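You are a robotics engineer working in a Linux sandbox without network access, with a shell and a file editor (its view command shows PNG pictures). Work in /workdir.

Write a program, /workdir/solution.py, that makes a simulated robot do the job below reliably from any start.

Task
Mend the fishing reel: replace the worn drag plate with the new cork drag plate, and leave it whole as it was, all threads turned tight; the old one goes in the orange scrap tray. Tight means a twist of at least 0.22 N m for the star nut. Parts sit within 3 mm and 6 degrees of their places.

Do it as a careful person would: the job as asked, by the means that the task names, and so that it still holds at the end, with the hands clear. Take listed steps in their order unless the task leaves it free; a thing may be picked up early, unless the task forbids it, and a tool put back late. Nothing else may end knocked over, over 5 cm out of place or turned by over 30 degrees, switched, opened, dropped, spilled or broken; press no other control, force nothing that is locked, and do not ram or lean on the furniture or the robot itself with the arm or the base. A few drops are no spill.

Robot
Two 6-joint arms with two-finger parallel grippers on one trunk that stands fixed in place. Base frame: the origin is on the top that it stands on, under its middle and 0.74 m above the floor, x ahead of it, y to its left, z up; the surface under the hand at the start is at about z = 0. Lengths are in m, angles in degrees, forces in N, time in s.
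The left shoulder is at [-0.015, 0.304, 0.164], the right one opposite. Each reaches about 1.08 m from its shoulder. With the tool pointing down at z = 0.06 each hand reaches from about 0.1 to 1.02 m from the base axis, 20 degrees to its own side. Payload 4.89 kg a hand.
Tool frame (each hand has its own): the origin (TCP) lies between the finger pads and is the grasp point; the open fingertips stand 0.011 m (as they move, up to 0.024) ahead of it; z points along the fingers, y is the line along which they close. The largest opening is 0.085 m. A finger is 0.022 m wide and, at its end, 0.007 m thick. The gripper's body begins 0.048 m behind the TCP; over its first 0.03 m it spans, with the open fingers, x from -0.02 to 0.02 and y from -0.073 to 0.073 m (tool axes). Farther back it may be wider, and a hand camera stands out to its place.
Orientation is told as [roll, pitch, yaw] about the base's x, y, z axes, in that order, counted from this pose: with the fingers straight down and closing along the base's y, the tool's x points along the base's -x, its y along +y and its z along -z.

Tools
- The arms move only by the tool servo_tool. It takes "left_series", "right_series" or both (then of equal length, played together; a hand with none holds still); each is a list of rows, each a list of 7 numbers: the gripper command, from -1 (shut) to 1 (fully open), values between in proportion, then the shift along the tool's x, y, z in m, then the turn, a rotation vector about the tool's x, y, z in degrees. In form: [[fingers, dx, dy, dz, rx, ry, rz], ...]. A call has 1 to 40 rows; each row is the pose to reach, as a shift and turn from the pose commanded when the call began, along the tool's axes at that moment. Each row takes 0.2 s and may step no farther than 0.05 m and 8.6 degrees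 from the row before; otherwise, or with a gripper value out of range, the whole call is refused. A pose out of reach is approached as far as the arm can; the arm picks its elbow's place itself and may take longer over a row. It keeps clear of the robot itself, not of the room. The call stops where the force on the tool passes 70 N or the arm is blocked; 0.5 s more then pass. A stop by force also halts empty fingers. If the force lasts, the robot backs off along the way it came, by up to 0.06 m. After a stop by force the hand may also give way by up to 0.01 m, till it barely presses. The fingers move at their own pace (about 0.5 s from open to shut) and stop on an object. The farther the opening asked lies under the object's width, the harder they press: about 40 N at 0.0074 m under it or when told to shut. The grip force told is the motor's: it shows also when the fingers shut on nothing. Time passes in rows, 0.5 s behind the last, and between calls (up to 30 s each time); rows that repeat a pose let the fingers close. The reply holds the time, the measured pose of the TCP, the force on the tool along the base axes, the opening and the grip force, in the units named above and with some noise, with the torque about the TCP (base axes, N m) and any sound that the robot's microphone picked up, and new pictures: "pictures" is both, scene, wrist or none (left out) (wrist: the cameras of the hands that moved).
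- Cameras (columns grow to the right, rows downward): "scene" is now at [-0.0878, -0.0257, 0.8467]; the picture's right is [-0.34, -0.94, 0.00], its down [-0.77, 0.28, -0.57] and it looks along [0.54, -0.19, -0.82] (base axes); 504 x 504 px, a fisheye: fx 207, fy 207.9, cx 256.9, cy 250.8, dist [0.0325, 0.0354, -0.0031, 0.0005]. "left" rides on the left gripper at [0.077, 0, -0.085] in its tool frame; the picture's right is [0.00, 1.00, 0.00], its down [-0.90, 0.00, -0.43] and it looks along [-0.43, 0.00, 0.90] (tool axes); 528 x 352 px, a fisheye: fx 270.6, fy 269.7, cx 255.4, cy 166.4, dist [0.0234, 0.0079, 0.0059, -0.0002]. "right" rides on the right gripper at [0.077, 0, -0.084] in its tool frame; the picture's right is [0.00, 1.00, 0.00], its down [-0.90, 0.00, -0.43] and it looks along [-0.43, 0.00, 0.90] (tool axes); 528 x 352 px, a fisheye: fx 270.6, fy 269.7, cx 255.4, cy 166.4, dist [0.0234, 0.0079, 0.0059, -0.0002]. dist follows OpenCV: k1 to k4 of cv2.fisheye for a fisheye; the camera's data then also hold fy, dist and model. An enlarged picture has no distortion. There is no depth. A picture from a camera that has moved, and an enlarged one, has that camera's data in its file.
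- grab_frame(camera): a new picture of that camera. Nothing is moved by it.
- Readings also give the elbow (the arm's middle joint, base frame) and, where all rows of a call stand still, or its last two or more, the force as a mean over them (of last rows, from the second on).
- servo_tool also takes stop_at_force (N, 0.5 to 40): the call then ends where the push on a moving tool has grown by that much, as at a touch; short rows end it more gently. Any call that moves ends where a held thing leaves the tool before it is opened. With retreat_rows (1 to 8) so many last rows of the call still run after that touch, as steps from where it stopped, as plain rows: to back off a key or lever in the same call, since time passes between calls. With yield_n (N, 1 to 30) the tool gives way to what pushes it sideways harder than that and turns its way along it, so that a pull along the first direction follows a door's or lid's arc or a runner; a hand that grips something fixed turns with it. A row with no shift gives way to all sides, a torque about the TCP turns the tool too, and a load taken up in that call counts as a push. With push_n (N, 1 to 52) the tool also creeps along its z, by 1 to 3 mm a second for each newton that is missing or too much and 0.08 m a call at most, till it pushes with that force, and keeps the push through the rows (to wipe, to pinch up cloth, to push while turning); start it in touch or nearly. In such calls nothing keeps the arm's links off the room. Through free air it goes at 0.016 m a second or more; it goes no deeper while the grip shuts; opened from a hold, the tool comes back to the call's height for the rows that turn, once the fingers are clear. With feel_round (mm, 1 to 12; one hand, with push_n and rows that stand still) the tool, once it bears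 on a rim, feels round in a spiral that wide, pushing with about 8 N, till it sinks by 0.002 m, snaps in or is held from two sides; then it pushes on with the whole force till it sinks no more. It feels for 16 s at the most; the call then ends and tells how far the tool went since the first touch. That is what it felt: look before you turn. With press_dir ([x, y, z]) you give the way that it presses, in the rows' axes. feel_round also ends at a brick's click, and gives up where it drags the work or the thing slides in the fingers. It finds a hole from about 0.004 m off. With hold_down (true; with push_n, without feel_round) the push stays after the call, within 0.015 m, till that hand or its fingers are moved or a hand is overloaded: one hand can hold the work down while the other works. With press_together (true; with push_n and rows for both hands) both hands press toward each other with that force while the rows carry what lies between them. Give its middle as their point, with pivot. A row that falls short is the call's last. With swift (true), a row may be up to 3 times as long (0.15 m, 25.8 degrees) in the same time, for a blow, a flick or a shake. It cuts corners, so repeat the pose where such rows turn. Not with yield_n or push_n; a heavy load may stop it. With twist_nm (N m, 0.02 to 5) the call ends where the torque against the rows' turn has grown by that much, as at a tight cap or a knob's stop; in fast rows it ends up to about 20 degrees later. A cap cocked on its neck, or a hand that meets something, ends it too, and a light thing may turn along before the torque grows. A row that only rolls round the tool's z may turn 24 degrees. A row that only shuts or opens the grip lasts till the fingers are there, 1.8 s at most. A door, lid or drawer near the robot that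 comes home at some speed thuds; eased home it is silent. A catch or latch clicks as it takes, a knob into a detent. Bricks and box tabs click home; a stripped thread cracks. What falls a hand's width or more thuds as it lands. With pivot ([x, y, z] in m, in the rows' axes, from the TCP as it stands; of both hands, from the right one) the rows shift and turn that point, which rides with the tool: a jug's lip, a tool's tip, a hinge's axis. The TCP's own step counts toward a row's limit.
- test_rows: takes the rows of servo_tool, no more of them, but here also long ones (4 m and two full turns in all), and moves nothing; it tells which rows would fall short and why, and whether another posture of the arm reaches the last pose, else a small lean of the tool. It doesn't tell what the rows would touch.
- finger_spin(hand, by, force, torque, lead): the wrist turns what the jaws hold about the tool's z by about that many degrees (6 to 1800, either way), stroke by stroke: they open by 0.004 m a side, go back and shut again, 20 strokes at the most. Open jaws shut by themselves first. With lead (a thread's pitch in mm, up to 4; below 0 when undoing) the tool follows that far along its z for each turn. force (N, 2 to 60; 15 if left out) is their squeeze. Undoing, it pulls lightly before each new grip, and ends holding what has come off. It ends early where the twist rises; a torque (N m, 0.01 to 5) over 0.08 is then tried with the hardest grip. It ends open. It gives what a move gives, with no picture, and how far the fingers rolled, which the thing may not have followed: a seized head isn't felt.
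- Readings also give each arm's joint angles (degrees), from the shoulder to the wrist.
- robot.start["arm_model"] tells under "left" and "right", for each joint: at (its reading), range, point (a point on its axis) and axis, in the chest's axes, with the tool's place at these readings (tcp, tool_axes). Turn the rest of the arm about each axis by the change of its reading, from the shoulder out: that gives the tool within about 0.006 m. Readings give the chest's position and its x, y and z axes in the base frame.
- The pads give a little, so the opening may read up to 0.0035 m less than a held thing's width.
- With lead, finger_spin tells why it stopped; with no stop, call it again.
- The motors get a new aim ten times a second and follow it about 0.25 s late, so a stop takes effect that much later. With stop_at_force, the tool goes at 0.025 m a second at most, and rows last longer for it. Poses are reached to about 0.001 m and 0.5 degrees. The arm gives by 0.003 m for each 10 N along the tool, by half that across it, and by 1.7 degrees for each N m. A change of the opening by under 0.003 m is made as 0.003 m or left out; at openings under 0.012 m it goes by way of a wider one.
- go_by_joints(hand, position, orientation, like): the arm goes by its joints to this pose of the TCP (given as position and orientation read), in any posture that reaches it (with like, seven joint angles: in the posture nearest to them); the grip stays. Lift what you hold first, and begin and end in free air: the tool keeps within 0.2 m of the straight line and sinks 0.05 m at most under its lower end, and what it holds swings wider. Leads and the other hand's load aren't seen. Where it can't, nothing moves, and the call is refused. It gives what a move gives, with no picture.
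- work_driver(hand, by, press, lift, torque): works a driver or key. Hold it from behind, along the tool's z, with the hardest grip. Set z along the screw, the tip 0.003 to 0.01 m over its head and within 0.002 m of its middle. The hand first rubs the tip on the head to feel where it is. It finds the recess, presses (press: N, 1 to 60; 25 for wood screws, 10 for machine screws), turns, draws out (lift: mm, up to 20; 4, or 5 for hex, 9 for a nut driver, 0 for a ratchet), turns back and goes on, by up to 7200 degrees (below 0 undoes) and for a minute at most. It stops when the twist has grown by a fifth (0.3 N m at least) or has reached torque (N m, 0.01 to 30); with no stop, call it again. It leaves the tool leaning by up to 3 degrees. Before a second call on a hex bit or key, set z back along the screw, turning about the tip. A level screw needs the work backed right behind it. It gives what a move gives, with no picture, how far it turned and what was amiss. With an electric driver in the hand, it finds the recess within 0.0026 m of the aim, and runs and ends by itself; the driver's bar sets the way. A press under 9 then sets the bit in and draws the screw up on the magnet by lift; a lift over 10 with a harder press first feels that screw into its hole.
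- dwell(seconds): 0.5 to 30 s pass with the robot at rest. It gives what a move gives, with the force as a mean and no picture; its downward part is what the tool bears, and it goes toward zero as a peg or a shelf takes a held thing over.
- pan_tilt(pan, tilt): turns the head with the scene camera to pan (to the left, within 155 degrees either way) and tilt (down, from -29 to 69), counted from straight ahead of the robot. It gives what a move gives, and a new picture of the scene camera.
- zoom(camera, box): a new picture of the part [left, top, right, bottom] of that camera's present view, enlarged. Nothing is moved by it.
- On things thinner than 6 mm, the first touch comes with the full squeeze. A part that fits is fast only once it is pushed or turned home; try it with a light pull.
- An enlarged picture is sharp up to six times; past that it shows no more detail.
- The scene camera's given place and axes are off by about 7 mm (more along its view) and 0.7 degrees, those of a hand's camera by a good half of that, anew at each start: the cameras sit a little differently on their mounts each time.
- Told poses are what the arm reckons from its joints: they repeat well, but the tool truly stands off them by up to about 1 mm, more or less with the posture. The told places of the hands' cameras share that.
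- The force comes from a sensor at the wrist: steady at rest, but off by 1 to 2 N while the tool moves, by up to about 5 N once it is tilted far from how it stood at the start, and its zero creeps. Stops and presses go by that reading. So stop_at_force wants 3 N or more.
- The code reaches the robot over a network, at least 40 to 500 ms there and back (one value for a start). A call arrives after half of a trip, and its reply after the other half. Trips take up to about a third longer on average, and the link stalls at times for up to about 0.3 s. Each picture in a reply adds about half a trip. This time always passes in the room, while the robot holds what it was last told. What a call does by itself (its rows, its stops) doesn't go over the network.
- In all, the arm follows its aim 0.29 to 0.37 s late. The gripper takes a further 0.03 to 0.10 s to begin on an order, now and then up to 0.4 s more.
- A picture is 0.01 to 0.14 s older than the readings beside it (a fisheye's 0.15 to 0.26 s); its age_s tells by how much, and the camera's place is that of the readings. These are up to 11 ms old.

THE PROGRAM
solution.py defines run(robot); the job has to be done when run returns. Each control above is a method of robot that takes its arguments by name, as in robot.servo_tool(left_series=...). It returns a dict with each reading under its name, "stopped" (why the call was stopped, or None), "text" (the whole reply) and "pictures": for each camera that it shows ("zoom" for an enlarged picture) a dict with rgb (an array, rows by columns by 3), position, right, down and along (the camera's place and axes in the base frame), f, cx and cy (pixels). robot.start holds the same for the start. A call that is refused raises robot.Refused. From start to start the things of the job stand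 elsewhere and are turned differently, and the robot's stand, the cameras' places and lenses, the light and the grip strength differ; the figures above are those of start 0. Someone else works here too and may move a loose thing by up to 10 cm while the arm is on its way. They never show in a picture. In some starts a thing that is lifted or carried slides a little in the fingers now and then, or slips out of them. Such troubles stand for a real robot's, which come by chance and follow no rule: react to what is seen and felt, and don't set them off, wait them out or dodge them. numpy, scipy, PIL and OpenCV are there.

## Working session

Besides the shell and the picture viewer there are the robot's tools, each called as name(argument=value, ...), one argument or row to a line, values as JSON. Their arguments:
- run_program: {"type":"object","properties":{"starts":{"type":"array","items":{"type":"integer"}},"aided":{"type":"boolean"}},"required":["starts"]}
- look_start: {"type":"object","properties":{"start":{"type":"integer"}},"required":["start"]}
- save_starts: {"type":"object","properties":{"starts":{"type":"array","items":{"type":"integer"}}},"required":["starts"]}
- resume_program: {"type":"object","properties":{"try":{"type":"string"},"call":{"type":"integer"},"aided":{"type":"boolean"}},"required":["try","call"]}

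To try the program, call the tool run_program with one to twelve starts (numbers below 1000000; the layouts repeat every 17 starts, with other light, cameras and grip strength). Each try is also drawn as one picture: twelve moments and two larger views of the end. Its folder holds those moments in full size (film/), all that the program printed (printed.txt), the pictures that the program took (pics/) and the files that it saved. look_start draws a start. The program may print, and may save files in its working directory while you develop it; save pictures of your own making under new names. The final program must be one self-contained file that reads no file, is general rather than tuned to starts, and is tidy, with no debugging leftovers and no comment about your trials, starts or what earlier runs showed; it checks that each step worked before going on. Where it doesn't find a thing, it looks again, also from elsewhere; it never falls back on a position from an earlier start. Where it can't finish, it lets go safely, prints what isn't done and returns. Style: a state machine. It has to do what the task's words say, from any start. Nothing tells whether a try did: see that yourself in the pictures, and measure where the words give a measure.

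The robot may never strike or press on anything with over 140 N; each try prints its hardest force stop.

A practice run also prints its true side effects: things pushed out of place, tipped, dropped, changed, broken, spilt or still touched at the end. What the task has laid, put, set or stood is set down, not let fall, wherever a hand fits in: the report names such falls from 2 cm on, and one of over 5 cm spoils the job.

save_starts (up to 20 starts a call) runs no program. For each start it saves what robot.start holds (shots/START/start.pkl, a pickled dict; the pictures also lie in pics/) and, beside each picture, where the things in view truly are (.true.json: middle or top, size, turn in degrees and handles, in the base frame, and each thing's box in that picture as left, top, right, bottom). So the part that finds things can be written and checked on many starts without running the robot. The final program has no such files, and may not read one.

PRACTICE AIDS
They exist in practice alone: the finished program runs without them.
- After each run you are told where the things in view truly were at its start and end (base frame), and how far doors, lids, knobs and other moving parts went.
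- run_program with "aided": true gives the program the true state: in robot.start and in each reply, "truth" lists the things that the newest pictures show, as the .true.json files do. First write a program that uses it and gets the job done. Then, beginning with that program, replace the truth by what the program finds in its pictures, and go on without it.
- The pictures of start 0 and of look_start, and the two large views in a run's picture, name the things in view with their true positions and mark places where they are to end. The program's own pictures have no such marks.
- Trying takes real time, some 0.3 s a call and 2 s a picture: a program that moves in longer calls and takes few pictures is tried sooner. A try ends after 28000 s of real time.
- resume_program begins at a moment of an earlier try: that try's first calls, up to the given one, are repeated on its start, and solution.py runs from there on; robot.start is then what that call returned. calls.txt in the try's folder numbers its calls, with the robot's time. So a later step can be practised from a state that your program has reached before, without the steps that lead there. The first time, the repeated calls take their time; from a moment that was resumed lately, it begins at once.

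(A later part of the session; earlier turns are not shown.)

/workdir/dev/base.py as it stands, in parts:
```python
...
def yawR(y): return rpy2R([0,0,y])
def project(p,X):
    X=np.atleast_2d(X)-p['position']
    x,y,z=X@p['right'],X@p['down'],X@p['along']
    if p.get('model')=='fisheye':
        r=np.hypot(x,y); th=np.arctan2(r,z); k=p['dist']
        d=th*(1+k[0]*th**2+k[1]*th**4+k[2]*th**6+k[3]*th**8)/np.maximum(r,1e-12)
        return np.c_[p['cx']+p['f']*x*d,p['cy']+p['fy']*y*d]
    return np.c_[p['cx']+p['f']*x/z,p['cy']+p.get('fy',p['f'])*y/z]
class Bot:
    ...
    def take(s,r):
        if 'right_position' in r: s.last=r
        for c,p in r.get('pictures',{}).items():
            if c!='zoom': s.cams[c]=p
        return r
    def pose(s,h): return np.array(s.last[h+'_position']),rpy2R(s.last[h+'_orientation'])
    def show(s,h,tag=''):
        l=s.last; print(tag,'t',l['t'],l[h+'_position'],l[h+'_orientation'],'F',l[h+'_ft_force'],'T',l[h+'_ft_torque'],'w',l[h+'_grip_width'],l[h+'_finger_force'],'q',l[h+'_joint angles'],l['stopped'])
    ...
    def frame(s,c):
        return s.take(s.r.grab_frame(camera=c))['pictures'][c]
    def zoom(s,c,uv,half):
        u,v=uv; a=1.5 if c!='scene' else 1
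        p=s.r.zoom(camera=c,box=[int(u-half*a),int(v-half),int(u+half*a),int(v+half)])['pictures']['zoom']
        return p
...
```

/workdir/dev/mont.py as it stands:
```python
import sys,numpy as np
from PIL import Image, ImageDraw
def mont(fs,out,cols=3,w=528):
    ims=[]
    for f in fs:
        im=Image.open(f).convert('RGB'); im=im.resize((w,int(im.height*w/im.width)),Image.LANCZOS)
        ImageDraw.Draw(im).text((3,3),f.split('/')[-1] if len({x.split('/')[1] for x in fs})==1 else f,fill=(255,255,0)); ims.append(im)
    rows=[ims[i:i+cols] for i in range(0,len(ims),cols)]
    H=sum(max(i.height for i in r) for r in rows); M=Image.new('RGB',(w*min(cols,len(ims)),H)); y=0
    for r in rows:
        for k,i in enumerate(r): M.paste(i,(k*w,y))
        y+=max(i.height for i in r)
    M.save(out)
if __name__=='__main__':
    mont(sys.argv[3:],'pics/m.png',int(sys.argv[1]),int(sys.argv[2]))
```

run_program(
  starts=[1,2,3],
  aided=true,
)

```text
start 1: the program ran to its end; ended at 36 s after 26 calls; force stops 0; side effects: none; picture: runs/007_start1/film.png
truly, at the start (base frame, m): new cork drag plate middle [0.166, -0.323, 0.005], turned 158.0 degrees; reel spool middle [0.251, -0.173, 0.072], turned -45.0 degrees; brass collar middle [0.251, -0.173, 0.097], turned -45.0 degrees; star nut middle [0.251, -0.173, 0.109], turned -45.0 degrees; scrap top [0.473, -0.453, 0.004], turned -31.0 degrees; reel leaflet middle [0.427, 0.029, 0.133], turned -34.0 degrees; orange scrap tray middle [0.473, -0.453, 0.01], turned -31.0 degrees
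truly, at the end (base frame, m): new cork drag plate middle [0.166, -0.323, 0.005], turned 158.0 degrees; reel spool middle [0.251, -0.173, 0.072], turned -45.0 degrees; brass collar middle [0.251, -0.173, 0.097], turned -45.0 degrees; star nut middle [0.251, -0.173, 0.109], turned -45.0 degrees; scrap top [0.473, -0.453, 0.004], turned -31.0 degrees; reel leaflet middle [0.427, 0.029, 0.133], turned -34.0 degrees; orange scrap tray middle [0.473, -0.453, 0.01], turned -31.0 degrees
far n=7 dt=2.2 [-0.3  0.1  0.2] [-0.31 -0.06  0.  ] [0.2, 0.1, -0.2] None
dwell [-0.3  0.1  0.2] [0. 0. 0.] [0.3, 0.2, -0.3] None
c n=5 dt=1.9 [-0.7 -0.1  0.5] [-0.14  0.04  0.  ] [0.6, -0.2, -0.4] None
dwell [-0.4 -0.3  0.7] [0. 0. 0.] [0.6, -0.1, -0.6] None
dwell [-0.4 -0.3  0.8] [0. 0. 0.] [0.4, -0.1, -0.6] None
same n=1 dt=1.0 [-0.4 -0.3  0.7] [0. 0. 0.] [0.8, -0.2, -0.3] None
same n=3 dt=1.3 [-0.4 -0.3  0.8] [0. 0. 0.] [0.6, -0.3, -0.4] None
x+.3 n=1 dt=1.0 [0.2 0.  0.7] [0. 0. 0.] [0.6, -0.3, -0.6] None
x+.3 n=1 dt=1.0 [-0.2  0.   0.7] [0. 0. 0.] [0.4, -0.1, -0.6] None
x+.3 n=1 dt=1.0 [-0.5  0.   0.7] [0. 0. 0.] [0.3, -0.4, -0.8] None
x+.3 n=1 dt=0.9 [0.3 0.3 0.9] [0. 0. 0.] [0.6, 0.0, -0.6] None
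x-.3 n=1 dt=1.0 [0.6 0.3 0.9] [0. 0. 0.] [0.2, 0.3, -0.5] None
x-.3 n=1 dt=1.0 [-0.2  0.1  0.4] [0. 0. 0.] [0.7, 0.2, -0.8] None
x-.3 n=1 dt=1.0 [0.1 0.1 0.4] [0. 0. 0.] [0.8, 0.4, -0.5] None
x-.3 n=1 dt=1.0 [0.4 0.1 0.4] [0. 0. 0.] [0.8, 0.3, -0.7] None
down n=1 dt=0.9 [-0.1 -0.2  0.4] [-0.05  0.09 -0.  ] [0.3, 0.3, 0.2] None
down n=1 dt=1.0 [0.4 0.  0.5] [-0.05  0.09 -0.  ] [0.3, -0.2, -0.1] None
up n=1 dt=1.0 [-0.3 -0.4  0.1] [0. 0. 0.] [0.4, 0.3, -0.4] None
up n=1 dt=1.0 [-0.2 -0.2  0.9] [0. 0. 0.] [0.3, 0.3, -0.6] None
down n=3 dt=1.4 [0.  0.  0.4] [0. 0. 0.] [0.7, 0.3, -0.6] None
up n=3 dt=1.4 [0.  0.  0.3] [0. 0. 0.] [0.5, 0.2, -0.2] None
roll n=6 dt=2.0 [0.  0.1 0. ] [-0.14 -0.04 -0.2 ] [0.8, 0.1, -0.8] None
roll n=6 dt=2.0 [-0.1  0.  -0.2] [ 0.05 -0.09 -0.2 ] [0.3, 0.0, -0.2] None
roll n=5 dt=1.8 [-0.1  0.   0.4] [ 0.   0.  -0.3] [0.7, 0.3, -0.6] None
roll n=5 dt=1.8 [-0.2  0.1  0.4] [ 0.14 -0.04  0.  ] [1.1, -0.1, -0.5] None
roll swift n=6 dt=2.0 [-0.2  0.2  0.2] [-0.12  0.19  0.4 ] [0.7, 0.1, -1.0] None

start 2: the program ran to its end; ended at 34 s after 26 calls; force stops 0; side effects: none; picture: runs/007_start2/film.png
truly, at the start (base frame, m): new cork drag plate middle [0.21, -0.312, 0.005], turned -141.0 degrees; reel spool middle [0.251, -0.173, 0.072], turned -45.0 degrees; brass collar middle [0.251, -0.173, 0.097], turned -45.0 degrees; star nut middle [0.251, -0.173, 0.109], turned -45.0 degrees; scrap top [0.45, -0.386, 0.004], turned -51.0 degrees; blue fishing line spool middle [0.813, -0.262, 0.011], turned -45.0 degrees; reel leaflet middle [0.472, 0.055, 0.133], turned -31.0 degrees; orange scrap tray middle [0.45, -0.386, 0.01], turned -51.0 degrees
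truly, at the end (base frame, m): new cork drag plate middle [0.21, -0.312, 0.005], turned -141.0 degrees; reel spool middle [0.251, -0.173, 0.072], turned -45.0 degrees; brass collar middle [0.251, -0.173, 0.097], turned -45.0 degrees; star nut middle [0.251, -0.173, 0.109], turned -45.0 degrees; scrap top [0.45, -0.386, 0.004], turned -51.0 degrees; reel leaflet middle [0.472, 0.055, 0.133], turned -31.0 degrees; orange scrap tray middle [0.45, -0.386, 0.01], turned -51.0 degrees
far n=7 dt=2.1 [-0.5 -0.3 -0.2] [ 0.2  -0.35  0.1 ] [0.1, 0.2, 0.1] None
dwell [ 0.1 -0.6 -0.1] [ 0.27 -0.07  0.1 ] [0.1, 0.1, 0.1] None
c n=5 dt=1.8 [-0.3 -0.1  0.3] [ 0.1  -0.17  0.1 ] [0.0, 0.1, -0.1] None
dwell [-0.2 -0.5  0.1] [ 0.19 -0.12  0.1 ] [-0.1, -0.1, 0.0] None
dwell [-0.2 -0.5  0.1] [ 0.19 -0.12  0.1 ] [0.0, -0.1, 0.0] None
same n=1 dt=1.0 [-0.2 -0.5  0.1] [ 0.19 -0.12  0.1 ] [0.2, -0.2, 0.0] None
same n=3 dt=1.3 [-0.2 -0.5  0.1] [ 0.19 -0.12  0.1 ] [0.2, 0.0, 0.1] None
x+.3 n=1 dt=0.9 [-0.5 -0.5  0.1] [ 0.19 -0.12  0.1 ] [-0.2, -0.2, 0.1] None
x+.3 n=1 dt=1.0 [0.8 0.2 0.1] [ 0.19 -0.12  0.1 ] [-0.2, -0.1, -0.1] None
x+.3 n=1 dt=0.9 [0.4 0.1 0.1] [ 0.19 -0.12  0.1 ] [-0.2, -0.2, -0.3] None
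x+.3 n=1 dt=0.9 [0.1 0.1 0.1] [ 0.19 -0.12  0.1 ] [-0.1, -0.2, -0.3] None
x-.3 n=1 dt=1.0 [0.4 0.1 0.1] [ 0.19 -0.12  0.1 ] [-0.2, 0.0, -0.1] None
x-.3 n=1 dt=0.9 [0.7 0.1 0.1] [ 0.19 -0.12  0.1 ] [-0.1, 0.0, 0.0] None
x-.3 n=1 dt=0.9 [0.2 0.8 0.1] [ 0.19 -0.12  0.1 ] [0.0, -0.3, -0.1] None
x-.3 n=1 dt=1.0 [-0.1 -0.3  0. ] [ 0.19 -0.12  0.1 ] [-0.4, 0.1, -0.3] None
down n=1 dt=0.9 [-0.1 -0.1 -0.4] [ 0.14 -0.04  0.1 ] [0.0, -0.2, 0.5] None
down n=1 dt=0.9 [ 0.1 -0.1  0.2] [ 0.14 -0.04  0.1 ] [0.0, -0.4, 0.0] None
up n=1 dt=1.0 [-0.3 -0.1  0.1] [ 0.19 -0.12  0.1 ] [-0.3, 0.2, 0.0] None
up n=1 dt=0.9 [-0.2 -0.1  0.1] [ 0.19 -0.12  0.1 ] [-0.2, -0.2, -0.2] None
down n=3 dt=1.4 [-0.1 -0.2  0.1] [ 0.19 -0.12  0.1 ] [-0.4, -0.2, 0.1] None
up n=3 dt=1.3 [ 0.   0.  -0.2] [ 0.19 -0.12  0.1 ] [-0.1, -0.2, -0.1] None
roll n=6 dt=1.9 [-0.1  0.2 -0.5] [0.  0.  0.2] [0.3, -0.3, -0.1] None
roll n=6 dt=1.9 [ 0.1  0.  -0.6] [-0.31 -0.06  0.  ] [0.2, -0.1, 0.1] None
roll n=5 dt=1.8 [ 0.   0.  -0.1] [ 0.   0.  -0.3] [0.3, -0.2, 0.4] None
roll n=5 dt=1.7 [-0.1  0.2 -0.2] [0.17 0.1  0.3 ] [0.1, -0.4, 0.2] None
roll swift n=6 dt=1.9 [-0.1  0.3 -0.4] [0.1  0.17 0.1 ] [0.0, -0.3, -0.5] None

start 3: the program ran to its end; ended at 39 s after 26 calls; force stops 0; side effects: none; picture: runs/007_start3/film.png
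truly, at the start (base frame, m): new cork drag plate middle [0.242, -0.333, 0.005], turned -58.0 degrees; reel spool middle [0.251, -0.173, 0.072], turned -45.0 degrees; brass collar middle [0.251, -0.173, 0.097], turned -45.0 degrees; star nut middle [0.251, -0.173, 0.109], turned -45.0 degrees; scrap top [0.566, -0.314, 0.004], turned -30.0 degrees; reel leaflet middle [0.511, 0.038, 0.133], turned -46.0 degrees; orange scrap tray middle [0.566, -0.314, 0.01], turned -30.0 degrees
truly, at the end (base frame, m): new cork drag plate middle [0.242, -0.333, 0.005], turned -58.0 degrees; reel spool middle [0.251, -0.173, 0.072], turned -45.0 degrees; brass collar middle [0.251, -0.173, 0.097], turned -45.0 degrees; star nut middle [0.251, -0.173, 0.109], turned -45.0 degrees; scrap top [0.566, -0.314, 0.004], turned -30.0 degrees; reel leaflet middle [0.511, 0.038, 0.133], turned -46.0 degrees; orange scrap tray middle [0.566, -0.314, 0.01], turned -30.0 degrees
far n=6 dt=2.2 [-0.8  0.1  0.3] [-0.04 -0.14 -0.1 ] [-0.1, -0.4, -1.0] None
dwell [-0.7  0.   0.3] [ 0.04  0.14 -0.1 ] [0.1, -0.8, -1.0] None
c n=5 dt=1.8 [-0.6 -0.6  0.1] [-0.05  0.09 -0.1 ] [0.0, -0.4, -1.1] None
dwell [-0.3 -0.7  0.2] [ 0.04  0.14 -0.1 ] [0.4, -0.6, -0.7] None
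dwell [-0.3 -0.7  0.2] [ 0.04  0.14 -0.1 ] [0.2, -0.6, -0.8] None
same n=1 dt=1.1 [-0.3 -0.7  0.2] [ 0.04  0.14 -0.1 ] [0.3, -0.5, -1.0] None
same n=3 dt=1.5 [-0.3 -0.7  0.2] [ 0.04  0.14 -0.1 ] [0.4, -0.3, -0.7] None
x+.3 n=1 dt=1.1 [0.2 0.1 0.5] [ 0.04  0.14 -0.1 ] [0.0, -0.8, -0.5] None
x+.3 n=1 dt=1.1 [-0.2  0.1  0.4] [ 0.04  0.14 -0.1 ] [0.1, -0.8, -0.5] None
x+.3 n=1 dt=1.1 [-0.5  0.1  0.4] [ 0.04  0.14 -0.1 ] [0.4, -0.9, -0.4] None
x+.3 n=1 dt=1.1 [-0.2 -0.6  0.3] [ 0.04  0.14 -0.1 ] [0.1, -0.9, -0.7] None
x-.3 n=1 dt=1.1 [ 0.1 -0.6  0.3] [ 0.04  0.14 -0.1 ] [0.2, -1.1, -0.7] None
x-.3 n=1 dt=1.1 [-0.5  0.2  0.2] [ 0.04  0.14 -0.1 ] [-0.3, -1.0, -0.8] None
x-.3 n=1 dt=1.1 [-0.2  0.2  0.2] [ 0.04  0.14 -0.1 ] [-0.4, -1.0, -0.8] None
x-.3 n=1 dt=1.1 [0.1 0.2 0.2] [ 0.04  0.14 -0.1 ] [-0.2, -1.1, -0.8] None
down n=1 dt=1.1 [-0.2 -0.4  0.3] [ 0.04  0.14 -0.1 ] [0.1, -0.6, -0.6] None
down n=1 dt=1.1 [ 0.1 -0.4  0.4] [ 0.04  0.14 -0.1 ] [0.7, 0.0, -0.5] None
up n=1 dt=1.1 [-0.3 -0.4  0.3] [ 0.09  0.05 -0.1 ] [0.6, -0.6, -0.5] None
up n=1 dt=1.1 [-0.3 -0.6  0.6] [ 0.09  0.05 -0.1 ] [-0.7, -1.3, -0.8] None
down n=3 dt=1.5 [-0.2 -0.4  0.2] [ 0.04  0.14 -0.1 ] [0.3, -1.2, -0.3] None
up n=3 dt=1.5 [-0.4 -0.6 -0.2] [ 0.04  0.14 -0.1 ] [0.3, -0.3, -1.1] None
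roll n=6 dt=2.1 [-0.4 -0.4  0.6] [-0.26  0.15  0.4 ] [-0.1, -0.9, -1.3] None
roll n=6 dt=2.2 [-0.6 -0.5  0.5] [0.09 0.05 0.1 ] [0.6, -0.7, -0.9] None
roll n=5 dt=1.9 [-0.5 -0.5  0.3] [-0.1  0.  -0.1] [0.5, -0.2, -0.2] None
roll n=5 dt=1.9 [-0.7 -0.4  0.3] [0.22 0.01 0.1 ] [0.7, -0.2, -0.2] None
roll swift n=6 dt=2.2 [-0.7 -0.2  0.1] [0.19 0.12 0.2 ] [0.6, -0.6, -0.7] None
```

```bash
ls -ld --time-style=full-iso /workdir/runs/*/calls.txt
```

```text
-rw-r--r-- 1 agent agent  52 1970-01-01 00:00:00.000000000 +0000 /workdir/runs/003_start0/calls.txt
-rw-r--r-- 1 agent agent 194 1970-01-01 00:00:00.000000000 +0000 /workdir/runs/004_start0/calls.txt
-rw-r--r-- 1 agent agent 206 1970-01-01 00:00:00.000000000 +0000 /workdir/runs/005_start0/calls.txt
-rw-r--r-- 1 agent agent 345 1970-01-01 00:00:00.000000000 +0000 /workdir/runs/006_start0/calls.txt
-rw-r--r-- 1 agent agent 517 1970-01-01 00:00:00.000000000 +0000 /workdir/runs/007_start1/calls.txt
-rw-r--r-- 1 agent agent 516 1970-01-01 00:00:00.000000000 +0000 /workdir/runs/007_start2/calls.txt
-rw-r--r-- 1 agent agent 517 1970-01-01 00:00:00.000000000 +0000 /workdir/runs/007_start3/calls.txt
```

```bash
cd /workdir; cat runs/006_start0/calls.txt | tail -4; cat >> dev/base.py <<'EOF'
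class Hand:
    def __init__(s,b,h):
        s.b,s.h,s.r=b,h,b.r; s.sync(); s.g=b.grip[h]
    def sync(s): s.P,s.R=s.b.pose(s.h)
    def F(s): return np.array(s.b.last[s.h+'_ft_force'])
    def yaw(s): return np.degrees(np.arctan2(-s.R[1,0],-s.R[0,0]))
    def q(s): return s.b.last[s.h+'_joint angles']
    def go(s,P=None,yaw=None,step=0.045,hold=0,tag='',pictures='none',R=None,turn=8,**kw):
        P=s.P if P is None else np.array(P,float)
        y0=s.yaw()
        if R is None:
            dy=0 if yaw is None else (yaw-y0+180)%360-180
            q7=s.q()[6]*(-1 if s.h=='right' else -1)
            if abs(q7+dy)>170: dy-=360*np.sign(dy)
            R=yawR(y0+dy)
        else: dy=0
        Rt=Rot.from_euler('z',-dy,degrees=True).as_matrix()@R
        tilt=Rot.from_matrix(Rt@s.R.T).as_rotvec()
        n=int(max(1,np.ceil(np.linalg.norm(P-s.P)/step),np.ceil((abs(dy)+np.degrees(np.linalg.norm(tilt)))/turn)))
        rows=[]
        for k in range(1,n+1):
            Rk=Rot.from_euler('z',dy*k/n,degrees=True).as_matrix()@Rot.from_rotvec(tilt*k/n).as_matrix()@s.R
            rows.append([s.g,*map(float,s.R.T@(P-s.P)*k/n),*map(float,Rot.from_matrix(s.R.T@Rk).as_rotvec(degrees=True))])
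        r=s.b.take(s.r.servo_tool(**{s.h+'_series':rows+[rows[-1]]*hold},pictures=pictures,**kw))
        s.P,s.R=P,R
        if r['stopped'] or 'push_n' in kw: s.sync()
        if tag: s.b.show(s.h,tag)
        return r
    def z(s,z,**kw): return s.go([s.P[0],s.P[1],z],**kw)
    def jaw(s,w,n=1,tag=''):
        s.g=float(np.clip(w/0.085*2-1,-1,1))
        r=s.b.take(s.r.servo_tool(**{s.h+'_series':[[s.g,0,0,0,0,0,0]]*n},pictures='none'))
        if tag: s.b.show(s.h,tag)
        return r
    def shot(s,X,half=50,name=None):
        p=s.b.frame(s.h); z=s.b.zoom(s.h,project(p,X)[0],half)
        if name: pickle.dump((z,p,s.b.pose(s.h),s.b.last[s.h+'_grip_width']),open(name+'.pkl','wb'))
        return z
def tr(b,name):
    return [(t['centre'],t['yaw'],t['tilt'],t['size'],t['foot_top_z']) for t in b.last.get('truth',[]) if t['name']==name]
EOF
cat > dev/e5.py <<'EOF'
def run(robot):
    b=Bot(robot); H=Hand(b,'right')
    c=np.array([0.18,-0.102])
    H.z(0.17,tag='lift',R=H.R); H.go(yaw=-90); H.go(yaw=45); H.shot(H.P-[0,0,0.012],40,'nut_held')
    H.go([0.33,-0.25,0.17],yaw=10); H.z(0.04,tag='low'); r=H.z(0.015,stop_at_force=4,tag='touch'); H.jaw(0.06,tag='open'); H.z(0.06); H.shot([0.33,-0.25,0.01],40,'nut_table'); print(tr(b,'star nut'))
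    H.z(0.17); H.go([*c,0.17],yaw=45); H.z(0.14); H.shot([*c,0.105],30,'collar_on'); H.jaw(0.035); H.z(0.117,tag='at collar'); H.jaw(0.019,tag='grip'); H.shot([*c,0.105],30,'collar_grip')
    H.z(0.145,step=0.005,tag='lifted'); H.shot([*c,0.12],40,'collar_lift'); H.z(0.17)
    H.go([0.4,-0.28,0.17],yaw=10); H.z(0.04,tag='low'); r=H.z(0.015,stop_at_force=4,tag='touch'); H.jaw(0.045,tag='open'); H.z(0.06); H.shot([0.4,-0.28,0.01],30,'collar_table'); print(tr(b,'brass collar'))
    H.z(0.17); H.go([*c,0.17],yaw=135); H.z(0.14); H.shot([*c,0.09],60,'spool_on'); H.z(0.104,tag='at hub',stop_at_force=5); H.jaw(0.0,tag='grip'); H.shot([*c,0.09],60,'spool_grip')
    H.z(0.18,step=0.01,tag='lifted'); print(tr(b,'reel spool'),tr(b,'worn drag plate'))
    H.shot([*c,0.16],80,'spool_lift')
    H.go([0.5,-0.37,0.18],yaw=0); H.z(0.07,tag='low'); r=H.z(0.04,stop_at_force=4,tag='touch'); H.jaw(0.07,tag='open'); H.z(0.1); H.shot([0.5,-0.37,0.04],60,'spool_table'); print(tr(b,'reel spool'))
    H.z(0.17); H.go([*c,0.17],yaw=45); H.z(0.14); H.shot([*c,0.085],70,'old_on');print(b.last.get('truth'))
    H.z(0.09); H.shot([*c,0.085],70,'old_on2')
EOF
cat dev/base.py dev/e5.py > solution.py
```

```text
14 248.9 s finger_spin
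15 257.9 s finger_spin
16 258.0 s grab_frame
17 258.3 s zoom
```

resume_program(
  try="runs/006_start0",
  call=15,
  aided=true,
)

```text
start 0: the program ran to its end; ended at 335 s after 60 calls; force stops 0; side effects: rl spool is still touched; picture: runs/008_start0/film.png
truly, at the start (base frame, m): new cork drag plate middle [0.234, -0.204, 0.005], turned 114.0 degrees; reel spool middle [0.18, -0.102, 0.072], turned -45.0 degrees; brass collar middle [0.18, -0.102, 0.097], turned -45.0 degrees; star nut middle [0.18, -0.102, 0.109], turned -45.0 degrees; scrap top [0.364, -0.412, 0.004], turned -47.0 degrees; reel leaflet middle [0.37, 0.003, 0.133], turned -47.0 degrees; blue fishing line spool middle [0.742, -0.191, 0.011], turned -45.0 degrees; orange scrap tray middle [0.364, -0.412, 0.01], turned -47.0 degrees
truly, at the end (base frame, m): new cork drag plate middle [0.234, -0.204, 0.005], turned 114.0 degrees; reel spool middle [0.181, -0.102, 0.072], turned -45.0 degrees; brass collar middle [0.181, -0.102, 0.097], turned -53.0 degrees; star nut middle [0.329, -0.251, 0.006], turned -110.0 degrees; scrap top [0.364, -0.412, 0.004], turned -47.0 degrees; reel leaflet middle [0.37, 0.003, 0.133], turned -47.0 degrees; orange scrap tray middle [0.364, -0.412, 0.01], turned -47.0 degrees; blue fishing line spool middle [0.742, -0.191, 0.011], turned -45.0 degrees
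y as much as was asked; the commanded pose now lies on the row's line, as far along as the tool got
open t 300.1 [0.4003, -0.2796, 0.0242] [-0.1, -0.1, 10.2] F [0.3, 0.0, 0.8] T [0.01, 0.02, -0.01] w 0.0449 0.1 q [1.1, 2.6, 0.0, 142.7, 145.4, 90.1, -9.0] None
[([0.181, -0.102, 0.097], -53.0, 0, [0.022, 0.022, 0.012], [0.091, 0.103])]
at hub t 311.1 [0.18, -0.1024, 0.105] [-0.1, -0.4, 134.7] F [0.2, 0.0, 1.0] T [0.01, 0.02, -0.01] w 0.0449 0.1 q [45.8, -14.6, 0.0, 140.3, 125.7, 89.6, -88.9] None
grip t 313.1 [0.18, -0.1024, 0.105] [-0.1, -0.4, 134.7] F [0.2, -0.2, 1.1] T [0.02, 0.02, -0.02] w 0.032 39.6 q [45.8, -14.7, 0.0, 140.3, 125.7, 89.6, -88.9] None
lifted t 315.8 [0.1801, -0.102, 0.1724] [0.1, -0.2, 134.7] F [0.3, 0.0, -0.2] T [0.03, 0.05, -0.03] w 0.0 28.9 q [45.9, -20.8, 0.0, 132.8, 111.8, 89.8, -88.8] stopped in row 8 (right hand): the held thing left the tool; the commanded pose is now the measured one
[([0.181, -0.103, 0.073], -45.0, 0, [0.1, 0.1, 0.047], [0.049, 0.096])] []
low t 322.0 [0.5, -0.37, 0.0704] [0.2, 0.0, 0.0] F [0.1, -0.4, 0.6] T [0.07, -0.01, 0.01] w 0.0 28.7 q [-11.3, 5.7, 0.0, 128.8, 134.4, 89.8, -11.2] None
touch t 324.1 [0.5001, -0.37, 0.0403] [0.2, 0.0, 0.0] F [0.4, -0.1, 0.5] T [0.02, 0.03, 0.0] w 0.0 29.0 q [-11.3, 9.5, 0.0, 130.6, 140.1, 89.8, -11.2] None
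open t 326.0 [0.5001, -0.37, 0.0403] [0.2, 0.0, 0.0] F [0.3, -0.3, 0.6] T [0.04, 0.02, -0.01] w 0.0705 0.0 q [-11.3, 9.5, 0.0, 130.6, 140.1, 89.8, -11.2] None
[([0.181, -0.103, 0.073], -45.0, 0, [0.1, 0.1, 0.047], [0.049, 0.096])]
[{'name': 'new cork drag plate', 'centre': [0.234, -0.204, 0.005], 'size': [0.052, 0.052, 0.009], 'yaw': 114.0, 'tilt': 0, 'foot_top_z': [0.0, 0.009]}, {'name': 'reel spool', 'centre': [0.181, -0.103, 0.073], 'size': [0.1, 0.1, 0.047], 'yaw': -45.0, 'tilt': 0, 'foot_top_z': [0.049, 0.096]}, {'name': 'star nut', 'centre': [0.329, -0.251, 0.006], 'size': [0.046, 0.044, 0.012], 'yaw': -110.0, 'tilt': 0, 'foot_top_z': [0.0, 0.012]}, {'name': 'scrap', 'top': [0.364, -0.412, 0.004], 'size': [0.124, 0.104], 'yaw': -47.0}, {'name': 'reel leaflet', 'centre': [0.37, 0.003, 0.133], 'size': [0.42, 0.193, 0.265], 'yaw': -47.0, 'tilt': 0, 'foot_top_z': [0.0, 0.265]}, {'name': 'blue fishing line spool', 'centre': [0.742, -0.191, 0.011], 'size': [0.08, 0.08, 0.022], 'yaw': -45.0, 'tilt': 0, 'foot_top_z': [0.0, 0.022]}, {'name': 'orange scrap tray', 'centre': [0.364, -0.412, 0.01], 'size': [0.13, 0.11, 0.02], 'yaw': -47.0, 'tilt': 0, 'foot_top_z': [0.0, 0.02]}]
```

```bash
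cd /workdir; head -9 runs/008_start0/printed.txt; ls runs/008_start0;  python3 dev/mont.py 4 400 $(ls runs/008_start0/pics/*zoom.png | head -8)
```

```text
lift t 258.9 [0.1804, -0.1045, 0.1692] [-3.3, -0.8, -165.8] F [0.4, -0.2, 0.0] T [0.04, 0.05, 0.0] w 0.0439 40.0 q [43.2, -22.6, 0.0, 134.6, 112.9, 86.8, -150.9] None
low t 275.2 [0.3291, -0.2511, 0.04] [-0.1, 0.1, 9.7] F [0.0, 0.1, 0.5] T [-0.01, -0.01, 0.0] w 0.0436 39.5 q [7.3, -8.2, 0.0, 148.7, 140.3, 90.1, -2.4] None
touch t 277.0 [0.33, -0.2512, 0.0251] [-0.1, 0.1, 9.7] F [0.0, 0.2, 0.8] T [-0.03, -0.07, 0.01] w 0.0436 40.2 q [7.3, -5.0, 0.0, 149.7, 144.7, 90.1, -2.4] stopped in row 1 (right hand): the force on the tool changed by as much as was asked; the commanded pose now lies on the row's line, as far along as the tool got
open t 278.2 [0.3298, -0.2512, 0.0251] [-0.1, 0.1, 9.7] F [-0.3, 0.0, 0.3] T [0.0, -0.07, 0.0] w 0.0608 0.1 q [7.3, -5.0, 0.0, 149.7, 144.6, 90.2, -2.4] None
[([0.329, -0.251, 0.006], -110.0, 0, [0.046, 0.044, 0.012], [0.0, 0.012])]
at collar t 287.3 [0.1788, -0.102, 0.1173] [-0.1, -0.2, 44.9] F [0.5, 0.0, 0.8] T [0.03, 0.04, 0.01] w 0.0348 0.2 q [46.4, -16.1, 0.0, 139.1, 123.2, 90.1, 1.4] None
grip t 288.8 [0.1791, -0.1033, 0.1173] [0.0, -0.2, 44.9] F [3.5, -1.5, 0.4] T [0.01, -0.05, 0.01] w 0.022 18.9 q [46.1, -16.3, 0.0, 139.2, 123.1, 90.0, 1.1] None
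lifted t 291.5 [0.1788, -0.1025, 0.1448] [0.2, -0.1, 44.9] F [0.1, 0.5, 0.4] T [-0.05, 0.0, -0.01] w 0.0179 0.1 q [46.0, -19.0, 0.0, 136.2, 117.4, 89.8, 1.1] stopped in row 6 (right hand): the held thing left the tool; the commanded pose is now the measured one
low t 297.0 [0.4, -0.2796, 0.0401] [-0.1, 0.0, 10.2] F [0.3, 0.1, 0.4] T [-0.02, 0.02, 0.0] w 0.0179 0.0 q [1.2, -0.2, 0.0, 141.7, 141.6, 90.1, -9.0] None
calls.txt
collar_grip.pkl
collar_lift.pkl
collar_on.pkl
collar_table.pkl
film
film.png
nut_held.pkl
nut_table.pkl
old_on.pkl
old_on2.pkl
pics
printed.txt
solution.py
spool_grip.pkl
spool_lift.pkl
spool_on.pkl
spool_table.pkl
```

View /workdir/pics/m.png

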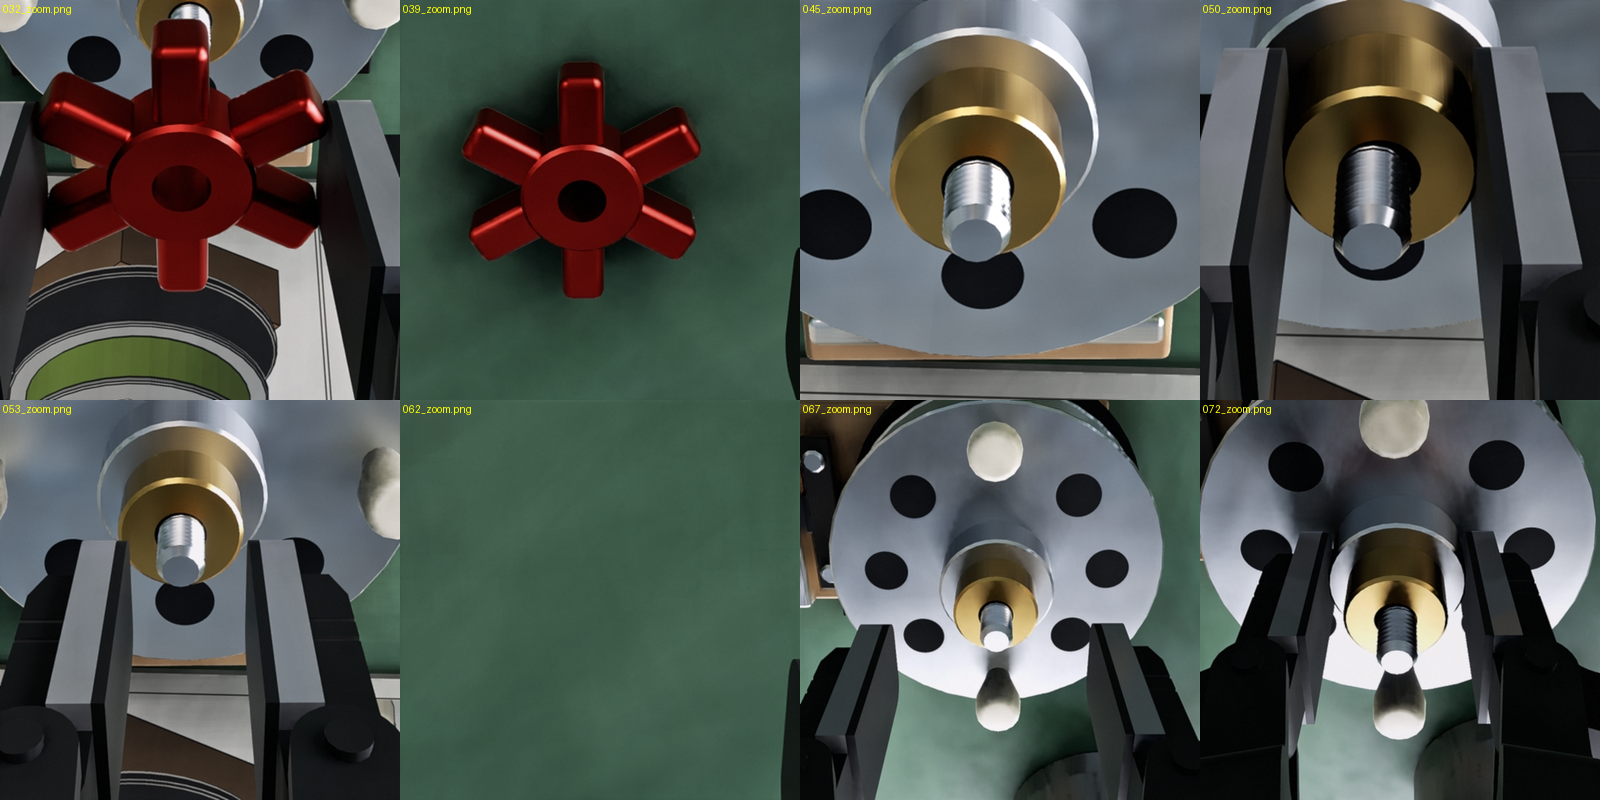

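```bash
cd /workdir; sed -n 28,42p runs/008_start0/calls.txt; cat > dev/e6.py <<'EOF'
def run(robot):
    b=Bot(robot); H=Hand(b,'right'); H.g=0.019/0.085*2-1
    c=np.array([0.18,-0.102])
    b.show('right')
    for z in np.arange(0.120,0.15,0.003):
        H.z(z,tag='%.3f'%z); print(tr(b,'brass collar'))
        if abs(z-0.135)<0.001 or abs(z-0.141)<0.001: H.shot([*c,0.115],40)
    H.shot([*c,0.115],40)
EOF
cat dev/base.py dev/e6.py > solution.py
```

```text
28 281.3 s servo_tool
29 283.4 s servo_tool
30 284.4 s servo_tool
31 284.6 s grab_frame
32 284.9 s zoom
33 286.2 s servo_tool
34 287.3 s servo_tool
35 288.8 s servo_tool
36 288.9 s grab_frame
37 289.2 s zoom
38 291.5 s servo_tool
39 291.7 s grab_frame
40 292.0 s zoom
41 293.1 s servo_tool
42 295.4 s servo_tool
```

resume_program(
  try="runs/008_start0",
  call=35,
  aided=true,
)

```text
start 0: the program ran to its end; ended at 301 s after 16 calls; force stops 0; side effects: rl collar is still touched; picture: runs/009_start0/film.png
truly, at the start (base frame, m): new cork drag plate middle [0.234, -0.204, 0.005], turned 114.0 degrees; reel spool middle [0.18, -0.102, 0.072], turned -45.0 degrees; brass collar middle [0.18, -0.102, 0.097], turned -45.0 degrees; star nut middle [0.18, -0.102, 0.109], turned -45.0 degrees; scrap top [0.364, -0.412, 0.004], turned -47.0 degrees; reel leaflet middle [0.37, 0.003, 0.133], turned -47.0 degrees; blue fishing line spool middle [0.742, -0.191, 0.011], turned -45.0 degrees; orange scrap tray middle [0.364, -0.412, 0.01], turned -47.0 degrees
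truly, at the end (base frame, m): new cork drag plate middle [0.234, -0.204, 0.005], turned 114.0 degrees; reel spool middle [0.18, -0.102, 0.073], turned -45.0 degrees; brass collar middle [0.18, -0.102, 0.127], turned -45.0 degrees; star nut middle [0.33, -0.251, 0.006], turned -110.0 degrees; scrap top [0.364, -0.412, 0.004], turned -47.0 degrees; reel leaflet middle [0.37, 0.003, 0.133], turned -47.0 degrees; blue fishing line spool middle [0.742, -0.191, 0.011], turned -45.0 degrees; orange scrap tray middle [0.364, -0.412, 0.01], turned -47.0 degrees
0.4, 45.2] F [3.6, -1.8, 0.7] T [0.02, -0.04, 0.03] w 0.022 18.4 q [46.3, -16.1, 0.0, 139.3, 123.5, 90.2, 1.1] None
0.120 t 289.8 [0.1793, -0.1028, 0.1191] [-0.2, 0.2, 45.2] F [4.1, -1.0, -0.8] T [-0.02, -0.07, -0.03] w 0.022 18.0 q [46.2, -16.1, 0.0, 138.6, 122.3, 90.2, 1.0] None
[([0.18, -0.102, 0.1], -45.0, 1, [0.022, 0.022, 0.012], [0.094, 0.106])]
0.123 t 290.9 [0.1794, -0.1027, 0.1221] [-0.2, 0.2, 45.2] F [4.0, -1.1, -0.9] T [0.01, -0.05, -0.04] w 0.022 18.6 q [46.2, -16.4, 0.0, 138.3, 121.6, 90.2, 1.1] None
[([0.18, -0.102, 0.103], -45.0, 1, [0.022, 0.022, 0.012], [0.097, 0.109])]
0.126 t 292.0 [0.1794, -0.103, 0.1254] [-0.2, 0.2, 45.2] F [3.6, -0.9, -1.5] T [-0.01, -0.14, -0.05] w 0.022 18.0 q [46.2, -16.9, 0.0, 138.0, 120.9, 90.2, 1.1] None
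[([0.18, -0.102, 0.106], -45.0, 1, [0.022, 0.022, 0.012], [0.1, 0.112])]
0.129 t 293.0 [0.1794, -0.1027, 0.1281] [-0.2, 0.3, 45.2] F [3.4, -2.2, -1.1] T [-0.05, -0.11, -0.03] w 0.022 18.0 q [46.3, -17.0, 0.0, 137.6, 120.4, 90.2, 1.1] None
[([0.18, -0.102, 0.109], -45.0, 1, [0.022, 0.022, 0.012], [0.102, 0.115])]
0.132 t 294.1 [0.1792, -0.1027, 0.1321] [-0.1, 0.2, 45.2] F [2.7, -1.2, -1.1] T [-0.04, -0.06, -0.04] w 0.022 18.2 q [46.2, -17.4, 0.0, 137.3, 119.6, 90.1, 1.1] None
[([0.18, -0.102, 0.113], -45.0, 1, [0.022, 0.022, 0.012], [0.106, 0.119])]
0.135 t 295.2 [0.1794, -0.1026, 0.1351] [0.0, 0.3, 45.2] F [0.5, -0.2, -0.6] T [-0.02, -0.05, -0.03] w 0.022 18.0 q [46.1, -17.7, 0.0, 136.9, 118.9, 90.0, 0.9] None
[([0.18, -0.102, 0.115], -45.0, 1, [0.022, 0.022, 0.012], [0.109, 0.122])]
0.138 t 296.8 [0.1792, -0.1026, 0.1378] [0.0, 0.3, 45.2] F [0.4, -0.1, -0.1] T [0.01, 0.04, 0.0] w 0.022 18.9 q [46.1, -18.0, 0.0, 136.6, 118.3, 90.0, 0.9] None
[([0.18, -0.102, 0.118], -45.0, 1, [0.022, 0.022, 0.012], [0.112, 0.125])]
0.141 t 297.9 [0.1792, -0.1028, 0.1408] [0.0, 0.3, 45.2] F [0.2, 0.0, -0.2] T [-0.01, 0.0, -0.03] w 0.022 18.2 q [46.1, -18.3, 0.0, 136.3, 117.7, 90.0, 0.9] None
[([0.18, -0.102, 0.121], -45.0, 1, [0.022, 0.022, 0.012], [0.115, 0.128])]
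0.144 t 299.5 [0.1794, -0.1028, 0.1437] [0.0, 0.3, 45.2] F [0.2, 0.0, 0.1] T [0.01, 0.01, -0.01] w 0.022 18.7 q [46.1, -18.6, 0.0, 136.0, 117.1, 90.0, 0.9] None
[([0.18, -0.102, 0.124], -45.0, 1, [0.022, 0.022, 0.012], [0.118, 0.13])]
0.147 t 300.6 [0.1794, -0.1025, 0.1466] [0.0, 0.3, 45.2] F [0.1, -0.2, 0.0] T [0.03, 0.01, -0.01] w 0.022 18.4 q [46.1, -18.8, 0.0, 135.7, 116.6, 90.0, 0.9] None
[([0.18, -0.102, 0.127], -45.0, 1, [0.022, 0.022, 0.012], [0.121, 0.133])]
```

```bash
cd /workdir; cat > dev/e7.py <<'EOF'
def run(robot):
    b=Bot(robot); H=Hand(b,'right'); H.g=0.019/0.085*2-1
    c=np.array([0.18,-0.102])
    for step in (0.005,0.005,0.01,0.02,0.003):
        H.z(0.145,step=step,tag='lift %.3f'%step); print(tr(b,'brass collar'))
        if b.last['right_finger_force']>5:
            H.go([*c,0.118],step=0.005,stop_at_force=6,tag='back')
        H.jaw(0.035); H.go([*c,0.117]); H.jaw(0.019,tag='grip')
EOF
cat dev/base.py dev/e7.py > solution.py
```

```text
(no output)
```

resume_program(
  try="runs/008_start0",
  call=35,
  aided=true,
)

```text
start 0: the program ran to its end; ended at 324 s after 24 calls; force stops 0; side effects: rl collar is still touched; picture: runs/010_start0/film.png
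truly, at the start (base frame, m): new cork drag plate middle [0.234, -0.204, 0.005], turned 114.0 degrees; reel spool middle [0.18, -0.102, 0.072], turned -45.0 degrees; brass collar middle [0.18, -0.102, 0.097], turned -45.0 degrees; star nut middle [0.18, -0.102, 0.109], turned -45.0 degrees; scrap top [0.364, -0.412, 0.004], turned -47.0 degrees; reel leaflet middle [0.37, 0.003, 0.133], turned -47.0 degrees; blue fishing line spool middle [0.742, -0.191, 0.011], turned -45.0 degrees; orange scrap tray middle [0.364, -0.412, 0.01], turned -47.0 degrees
truly, at the end (base frame, m): new cork drag plate middle [0.234, -0.204, 0.005], turned 114.0 degrees; reel spool middle [0.18, -0.102, 0.073], turned -45.0 degrees; brass collar middle [0.18, -0.102, 0.097], turned -53.0 degrees; star nut middle [0.33, -0.251, 0.006], turned -110.0 degrees; scrap top [0.364, -0.412, 0.004], turned -47.0 degrees; reel leaflet middle [0.37, 0.003, 0.133], turned -47.0 degrees; orange scrap tray middle [0.364, -0.412, 0.01], turned -47.0 degrees; blue fishing line spool middle [0.742, -0.191, 0.011], turned -45.0 degrees
 298.1 [0.1797, -0.1019, 0.1455] [0.1, 0.0, 45.1] F [-0.2, -0.2, -0.1] T [0.04, -0.06, -0.02] w 0.022 18.1 q [46.1, -18.7, 0.0, 135.9, 117.2, 89.9, 1.0] None
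[([0.18, -0.101, 0.125], -45.0, 0, [0.022, 0.022, 0.012], [0.119, 0.131])]
back t 299.5 [0.1799, -0.1022, 0.1402] [0.0, 0.0, 45.1] F [0.4, -0.4, -0.1] T [0.02, 0.02, 0.0] w 0.022 17.8 q [46.1, -18.3, 0.0, 136.5, 118.2, 90.0, 0.9] stopped in row 3 (right hand): the force on the tool changed by as much as was asked; the commanded pose now lies on the row's line, as far along as the tool got
grip t 303.3 [0.1803, -0.102, 0.1177] [0.1, 0.1, 45.1] F [3.8, -1.3, 0.4] T [-0.08, -0.01, 0.03] w 0.022 18.8 q [46.0, -16.0, 0.0, 138.8, 122.8, 89.9, 0.9] None
lift 0.010 t 304.8 [0.1799, -0.1015, 0.1448] [0.3, 0.2, 45.1] F [0.2, 0.4, -0.2] T [-0.04, 0.01, -0.02] w 0.022 18.7 q [45.9, -18.6, 0.0, 135.9, 117.1, 89.7, 0.8] None
[([0.179, -0.102, 0.124], -44.0, 0, [0.022, 0.022, 0.012], [0.118, 0.13])]
back t 306.6 [0.1799, -0.102, 0.1298] [0.3, 0.1, 45.1] F [1.2, -0.4, 0.6] T [0.1, 0.01, 0.01] w 0.022 18.3 q [45.9, -17.2, 0.0, 137.6, 120.2, 89.7, 0.8] stopped in row 6 (right hand): the force on the tool changed by as much as was asked; the commanded pose now lies on the row's line, as far along as the tool got
grip t 310.2 [0.18, -0.102, 0.1172] [-0.2, -0.1, 45.1] F [3.5, -0.9, 0.9] T [-0.1, -0.03, 0.01] w 0.022 18.1 q [46.2, -15.9, 0.0, 138.9, 123.1, 90.2, 1.1] None
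lift 0.020 t 311.5 [0.1788, -0.1018, 0.1447] [-0.2, -0.2, 45.1] F [-0.3, 0.1, 0.1] T [0.0, -0.06, -0.02] w 0.0185 0.0 q [46.5, -18.8, 0.0, 136.1, 117.5, 90.2, 1.4] stopped in row 2 (right hand): the held thing left the tool; the commanded pose is now the measured one
[([0.18, -0.102, 0.097], -52.0, 0, [0.022, 0.022, 0.012], [0.091, 0.103])]
grip t 315.3 [0.1803, -0.102, 0.1175] [0.0, -0.1, 45.1] F [0.0, 0.1, 0.9] T [0.04, -0.02, 0.03] w 0.0216 18.4 q [46.0, -16.0, 0.0, 138.9, 123.0, 90.0, 1.0] None
lift 0.003 t 318.2 [0.18, -0.1025, 0.1449] [0.0, 0.0, 45.1] F [0.2, 0.3, -0.1] T [-0.04, 0.02, -0.03] w 0.0216 17.9 q [46.0, -18.8, 0.0, 136.0, 117.3, 90.0, 0.9] None
[([0.18, -0.102, 0.124], -53.0, 0, [0.022, 0.022, 0.012], [0.118, 0.13])]
back t 320.3 [0.1805, -0.1024, 0.1184] [0.0, -0.1, 45.1] F [0.1, 0.1, 0.2] T [-0.02, -0.01, 0.01] w 0.0216 17.5 q [46.0, -16.1, 0.0, 138.8, 122.8, 90.0, 0.9] None
grip t 324.1 [0.1803, -0.1021, 0.1173] [0.0, -0.1, 45.1] F [0.1, 0.2, 0.2] T [-0.04, -0.01, 0.02] w 0.0216 19.1 q [46.0, -15.9, 0.0, 138.9, 123.1, 90.0, 0.9] None
```

```bash
cd /workdir; head -5 runs/010_start0/printed.txt | cut -c1-250; cat > dev/e8.py <<'EOF'
def run(robot):
    b=Bot(robot); H=Hand(b,'right'); H.g=0.019/0.085*2-1
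    c=np.array([0.18,-0.102])
    held=lambda: b.last['right_finger_force']>5 and b.last['right_grip_width']>0.01
    H.z(0.147,step=0.003,tag='lifted'); H.z(0.16); H.shot(H.P-[0,0,0.012],30,'collar_held'); print(tr(b,'brass collar'))
    H.go([0.4,-0.28,0.16],yaw=10); H.z(0.04,tag='low'); r=H.z(0.015,stop_at_force=4,tag='touch'); H.jaw(0.045); H.z(0.06); H.shot([0.4,-0.28,0.01],30,'collar_table'); print(tr(b,'brass collar'))
    H.z(0.17); H.go([*c,0.17],yaw=135); H.z(0.14); H.shot([*c,0.09],70,'spool_on')
    for k in range(3):
        H.jaw(0.045); H.go([*c,0.104],stop_at_force=5); H.jaw(0.0,tag='grip'); H.shot([*c,0.09],70,'spool_grip')
        H.z(0.18,step=0.004,tag='lifted'); print(tr(b,'reel spool'),tr(b,'worn drag plate'))
        if held(): break
    H.shot([*c,0.16],80,'spool_held')
    H.go([0.5,-0.35,0.18],yaw=0); H.z(0.07,tag='low'); r=H.z(0.04,stop_at_force=4,tag='touch'); H.jaw(0.07); H.z(0.1); H.shot([0.5,-0.35,0.04],70,'spool_table'); print(tr(b,'reel spool'))
    H.z(0.17); H.go([*c,0.17],yaw=45); H.z(0.14); H.shot([*c,0.085],70,'old_on');print(tr(b,'worn drag plate'))
    H.z(0.09); H.shot([*c,0.085],70,'old_on2')
EOF
cat dev/base.py dev/e8.py > solution.py
```

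```text
lift 0.005 t 290.8 [0.1793, -0.1026, 0.1451] [0.0, 0.2, 45.2] F [-0.3, -0.2, -0.3] T [0.05, -0.06, -0.03] w 0.022 18.0 q [46.1, -18.7, 0.0, 135.9, 116.9, 90.0, 0.9] None
[([0.18, -0.102, 0.126], -45.0, 1, [0.022, 0.022, 0.012], [0.119, 0.132])]
back t 292.2 [0.1798, -0.1023, 0.1385] [0.0, 0.2, 45.2] F [0.6, 0.5, -0.3] T [-0.14, 0.06, -0.01] w 0.022 19.0 q [46.1, -18.0, 0.0, 136.5, 118.3, 90.0, 0.9] stopped in row 4 (right hand): the force on the tool changed by as much as was asked; the com
grip t 296.1 [0.1797, -0.1023, 0.1179] [-0.1, -0.1, 45.1] F [3.1, -0.9, 0.6] T [-0.1, -0.02, 0.01] w 0.022 17.7 q [46.2, -16.1, 0.0, 138.9, 122.9, 90.1, 1.0] None
lift 0.005 t 298.1 [0.1797, -0.1019, 0.1455] [0.1, 0.0, 45.1] F [-0.2, -0.2, -0.1] T [0.04, -0.06, -0.02] w 0.022 18.1 q [46.1, -18.7, 0.0, 135.9, 117.2, 89.9, 1.0] None
```

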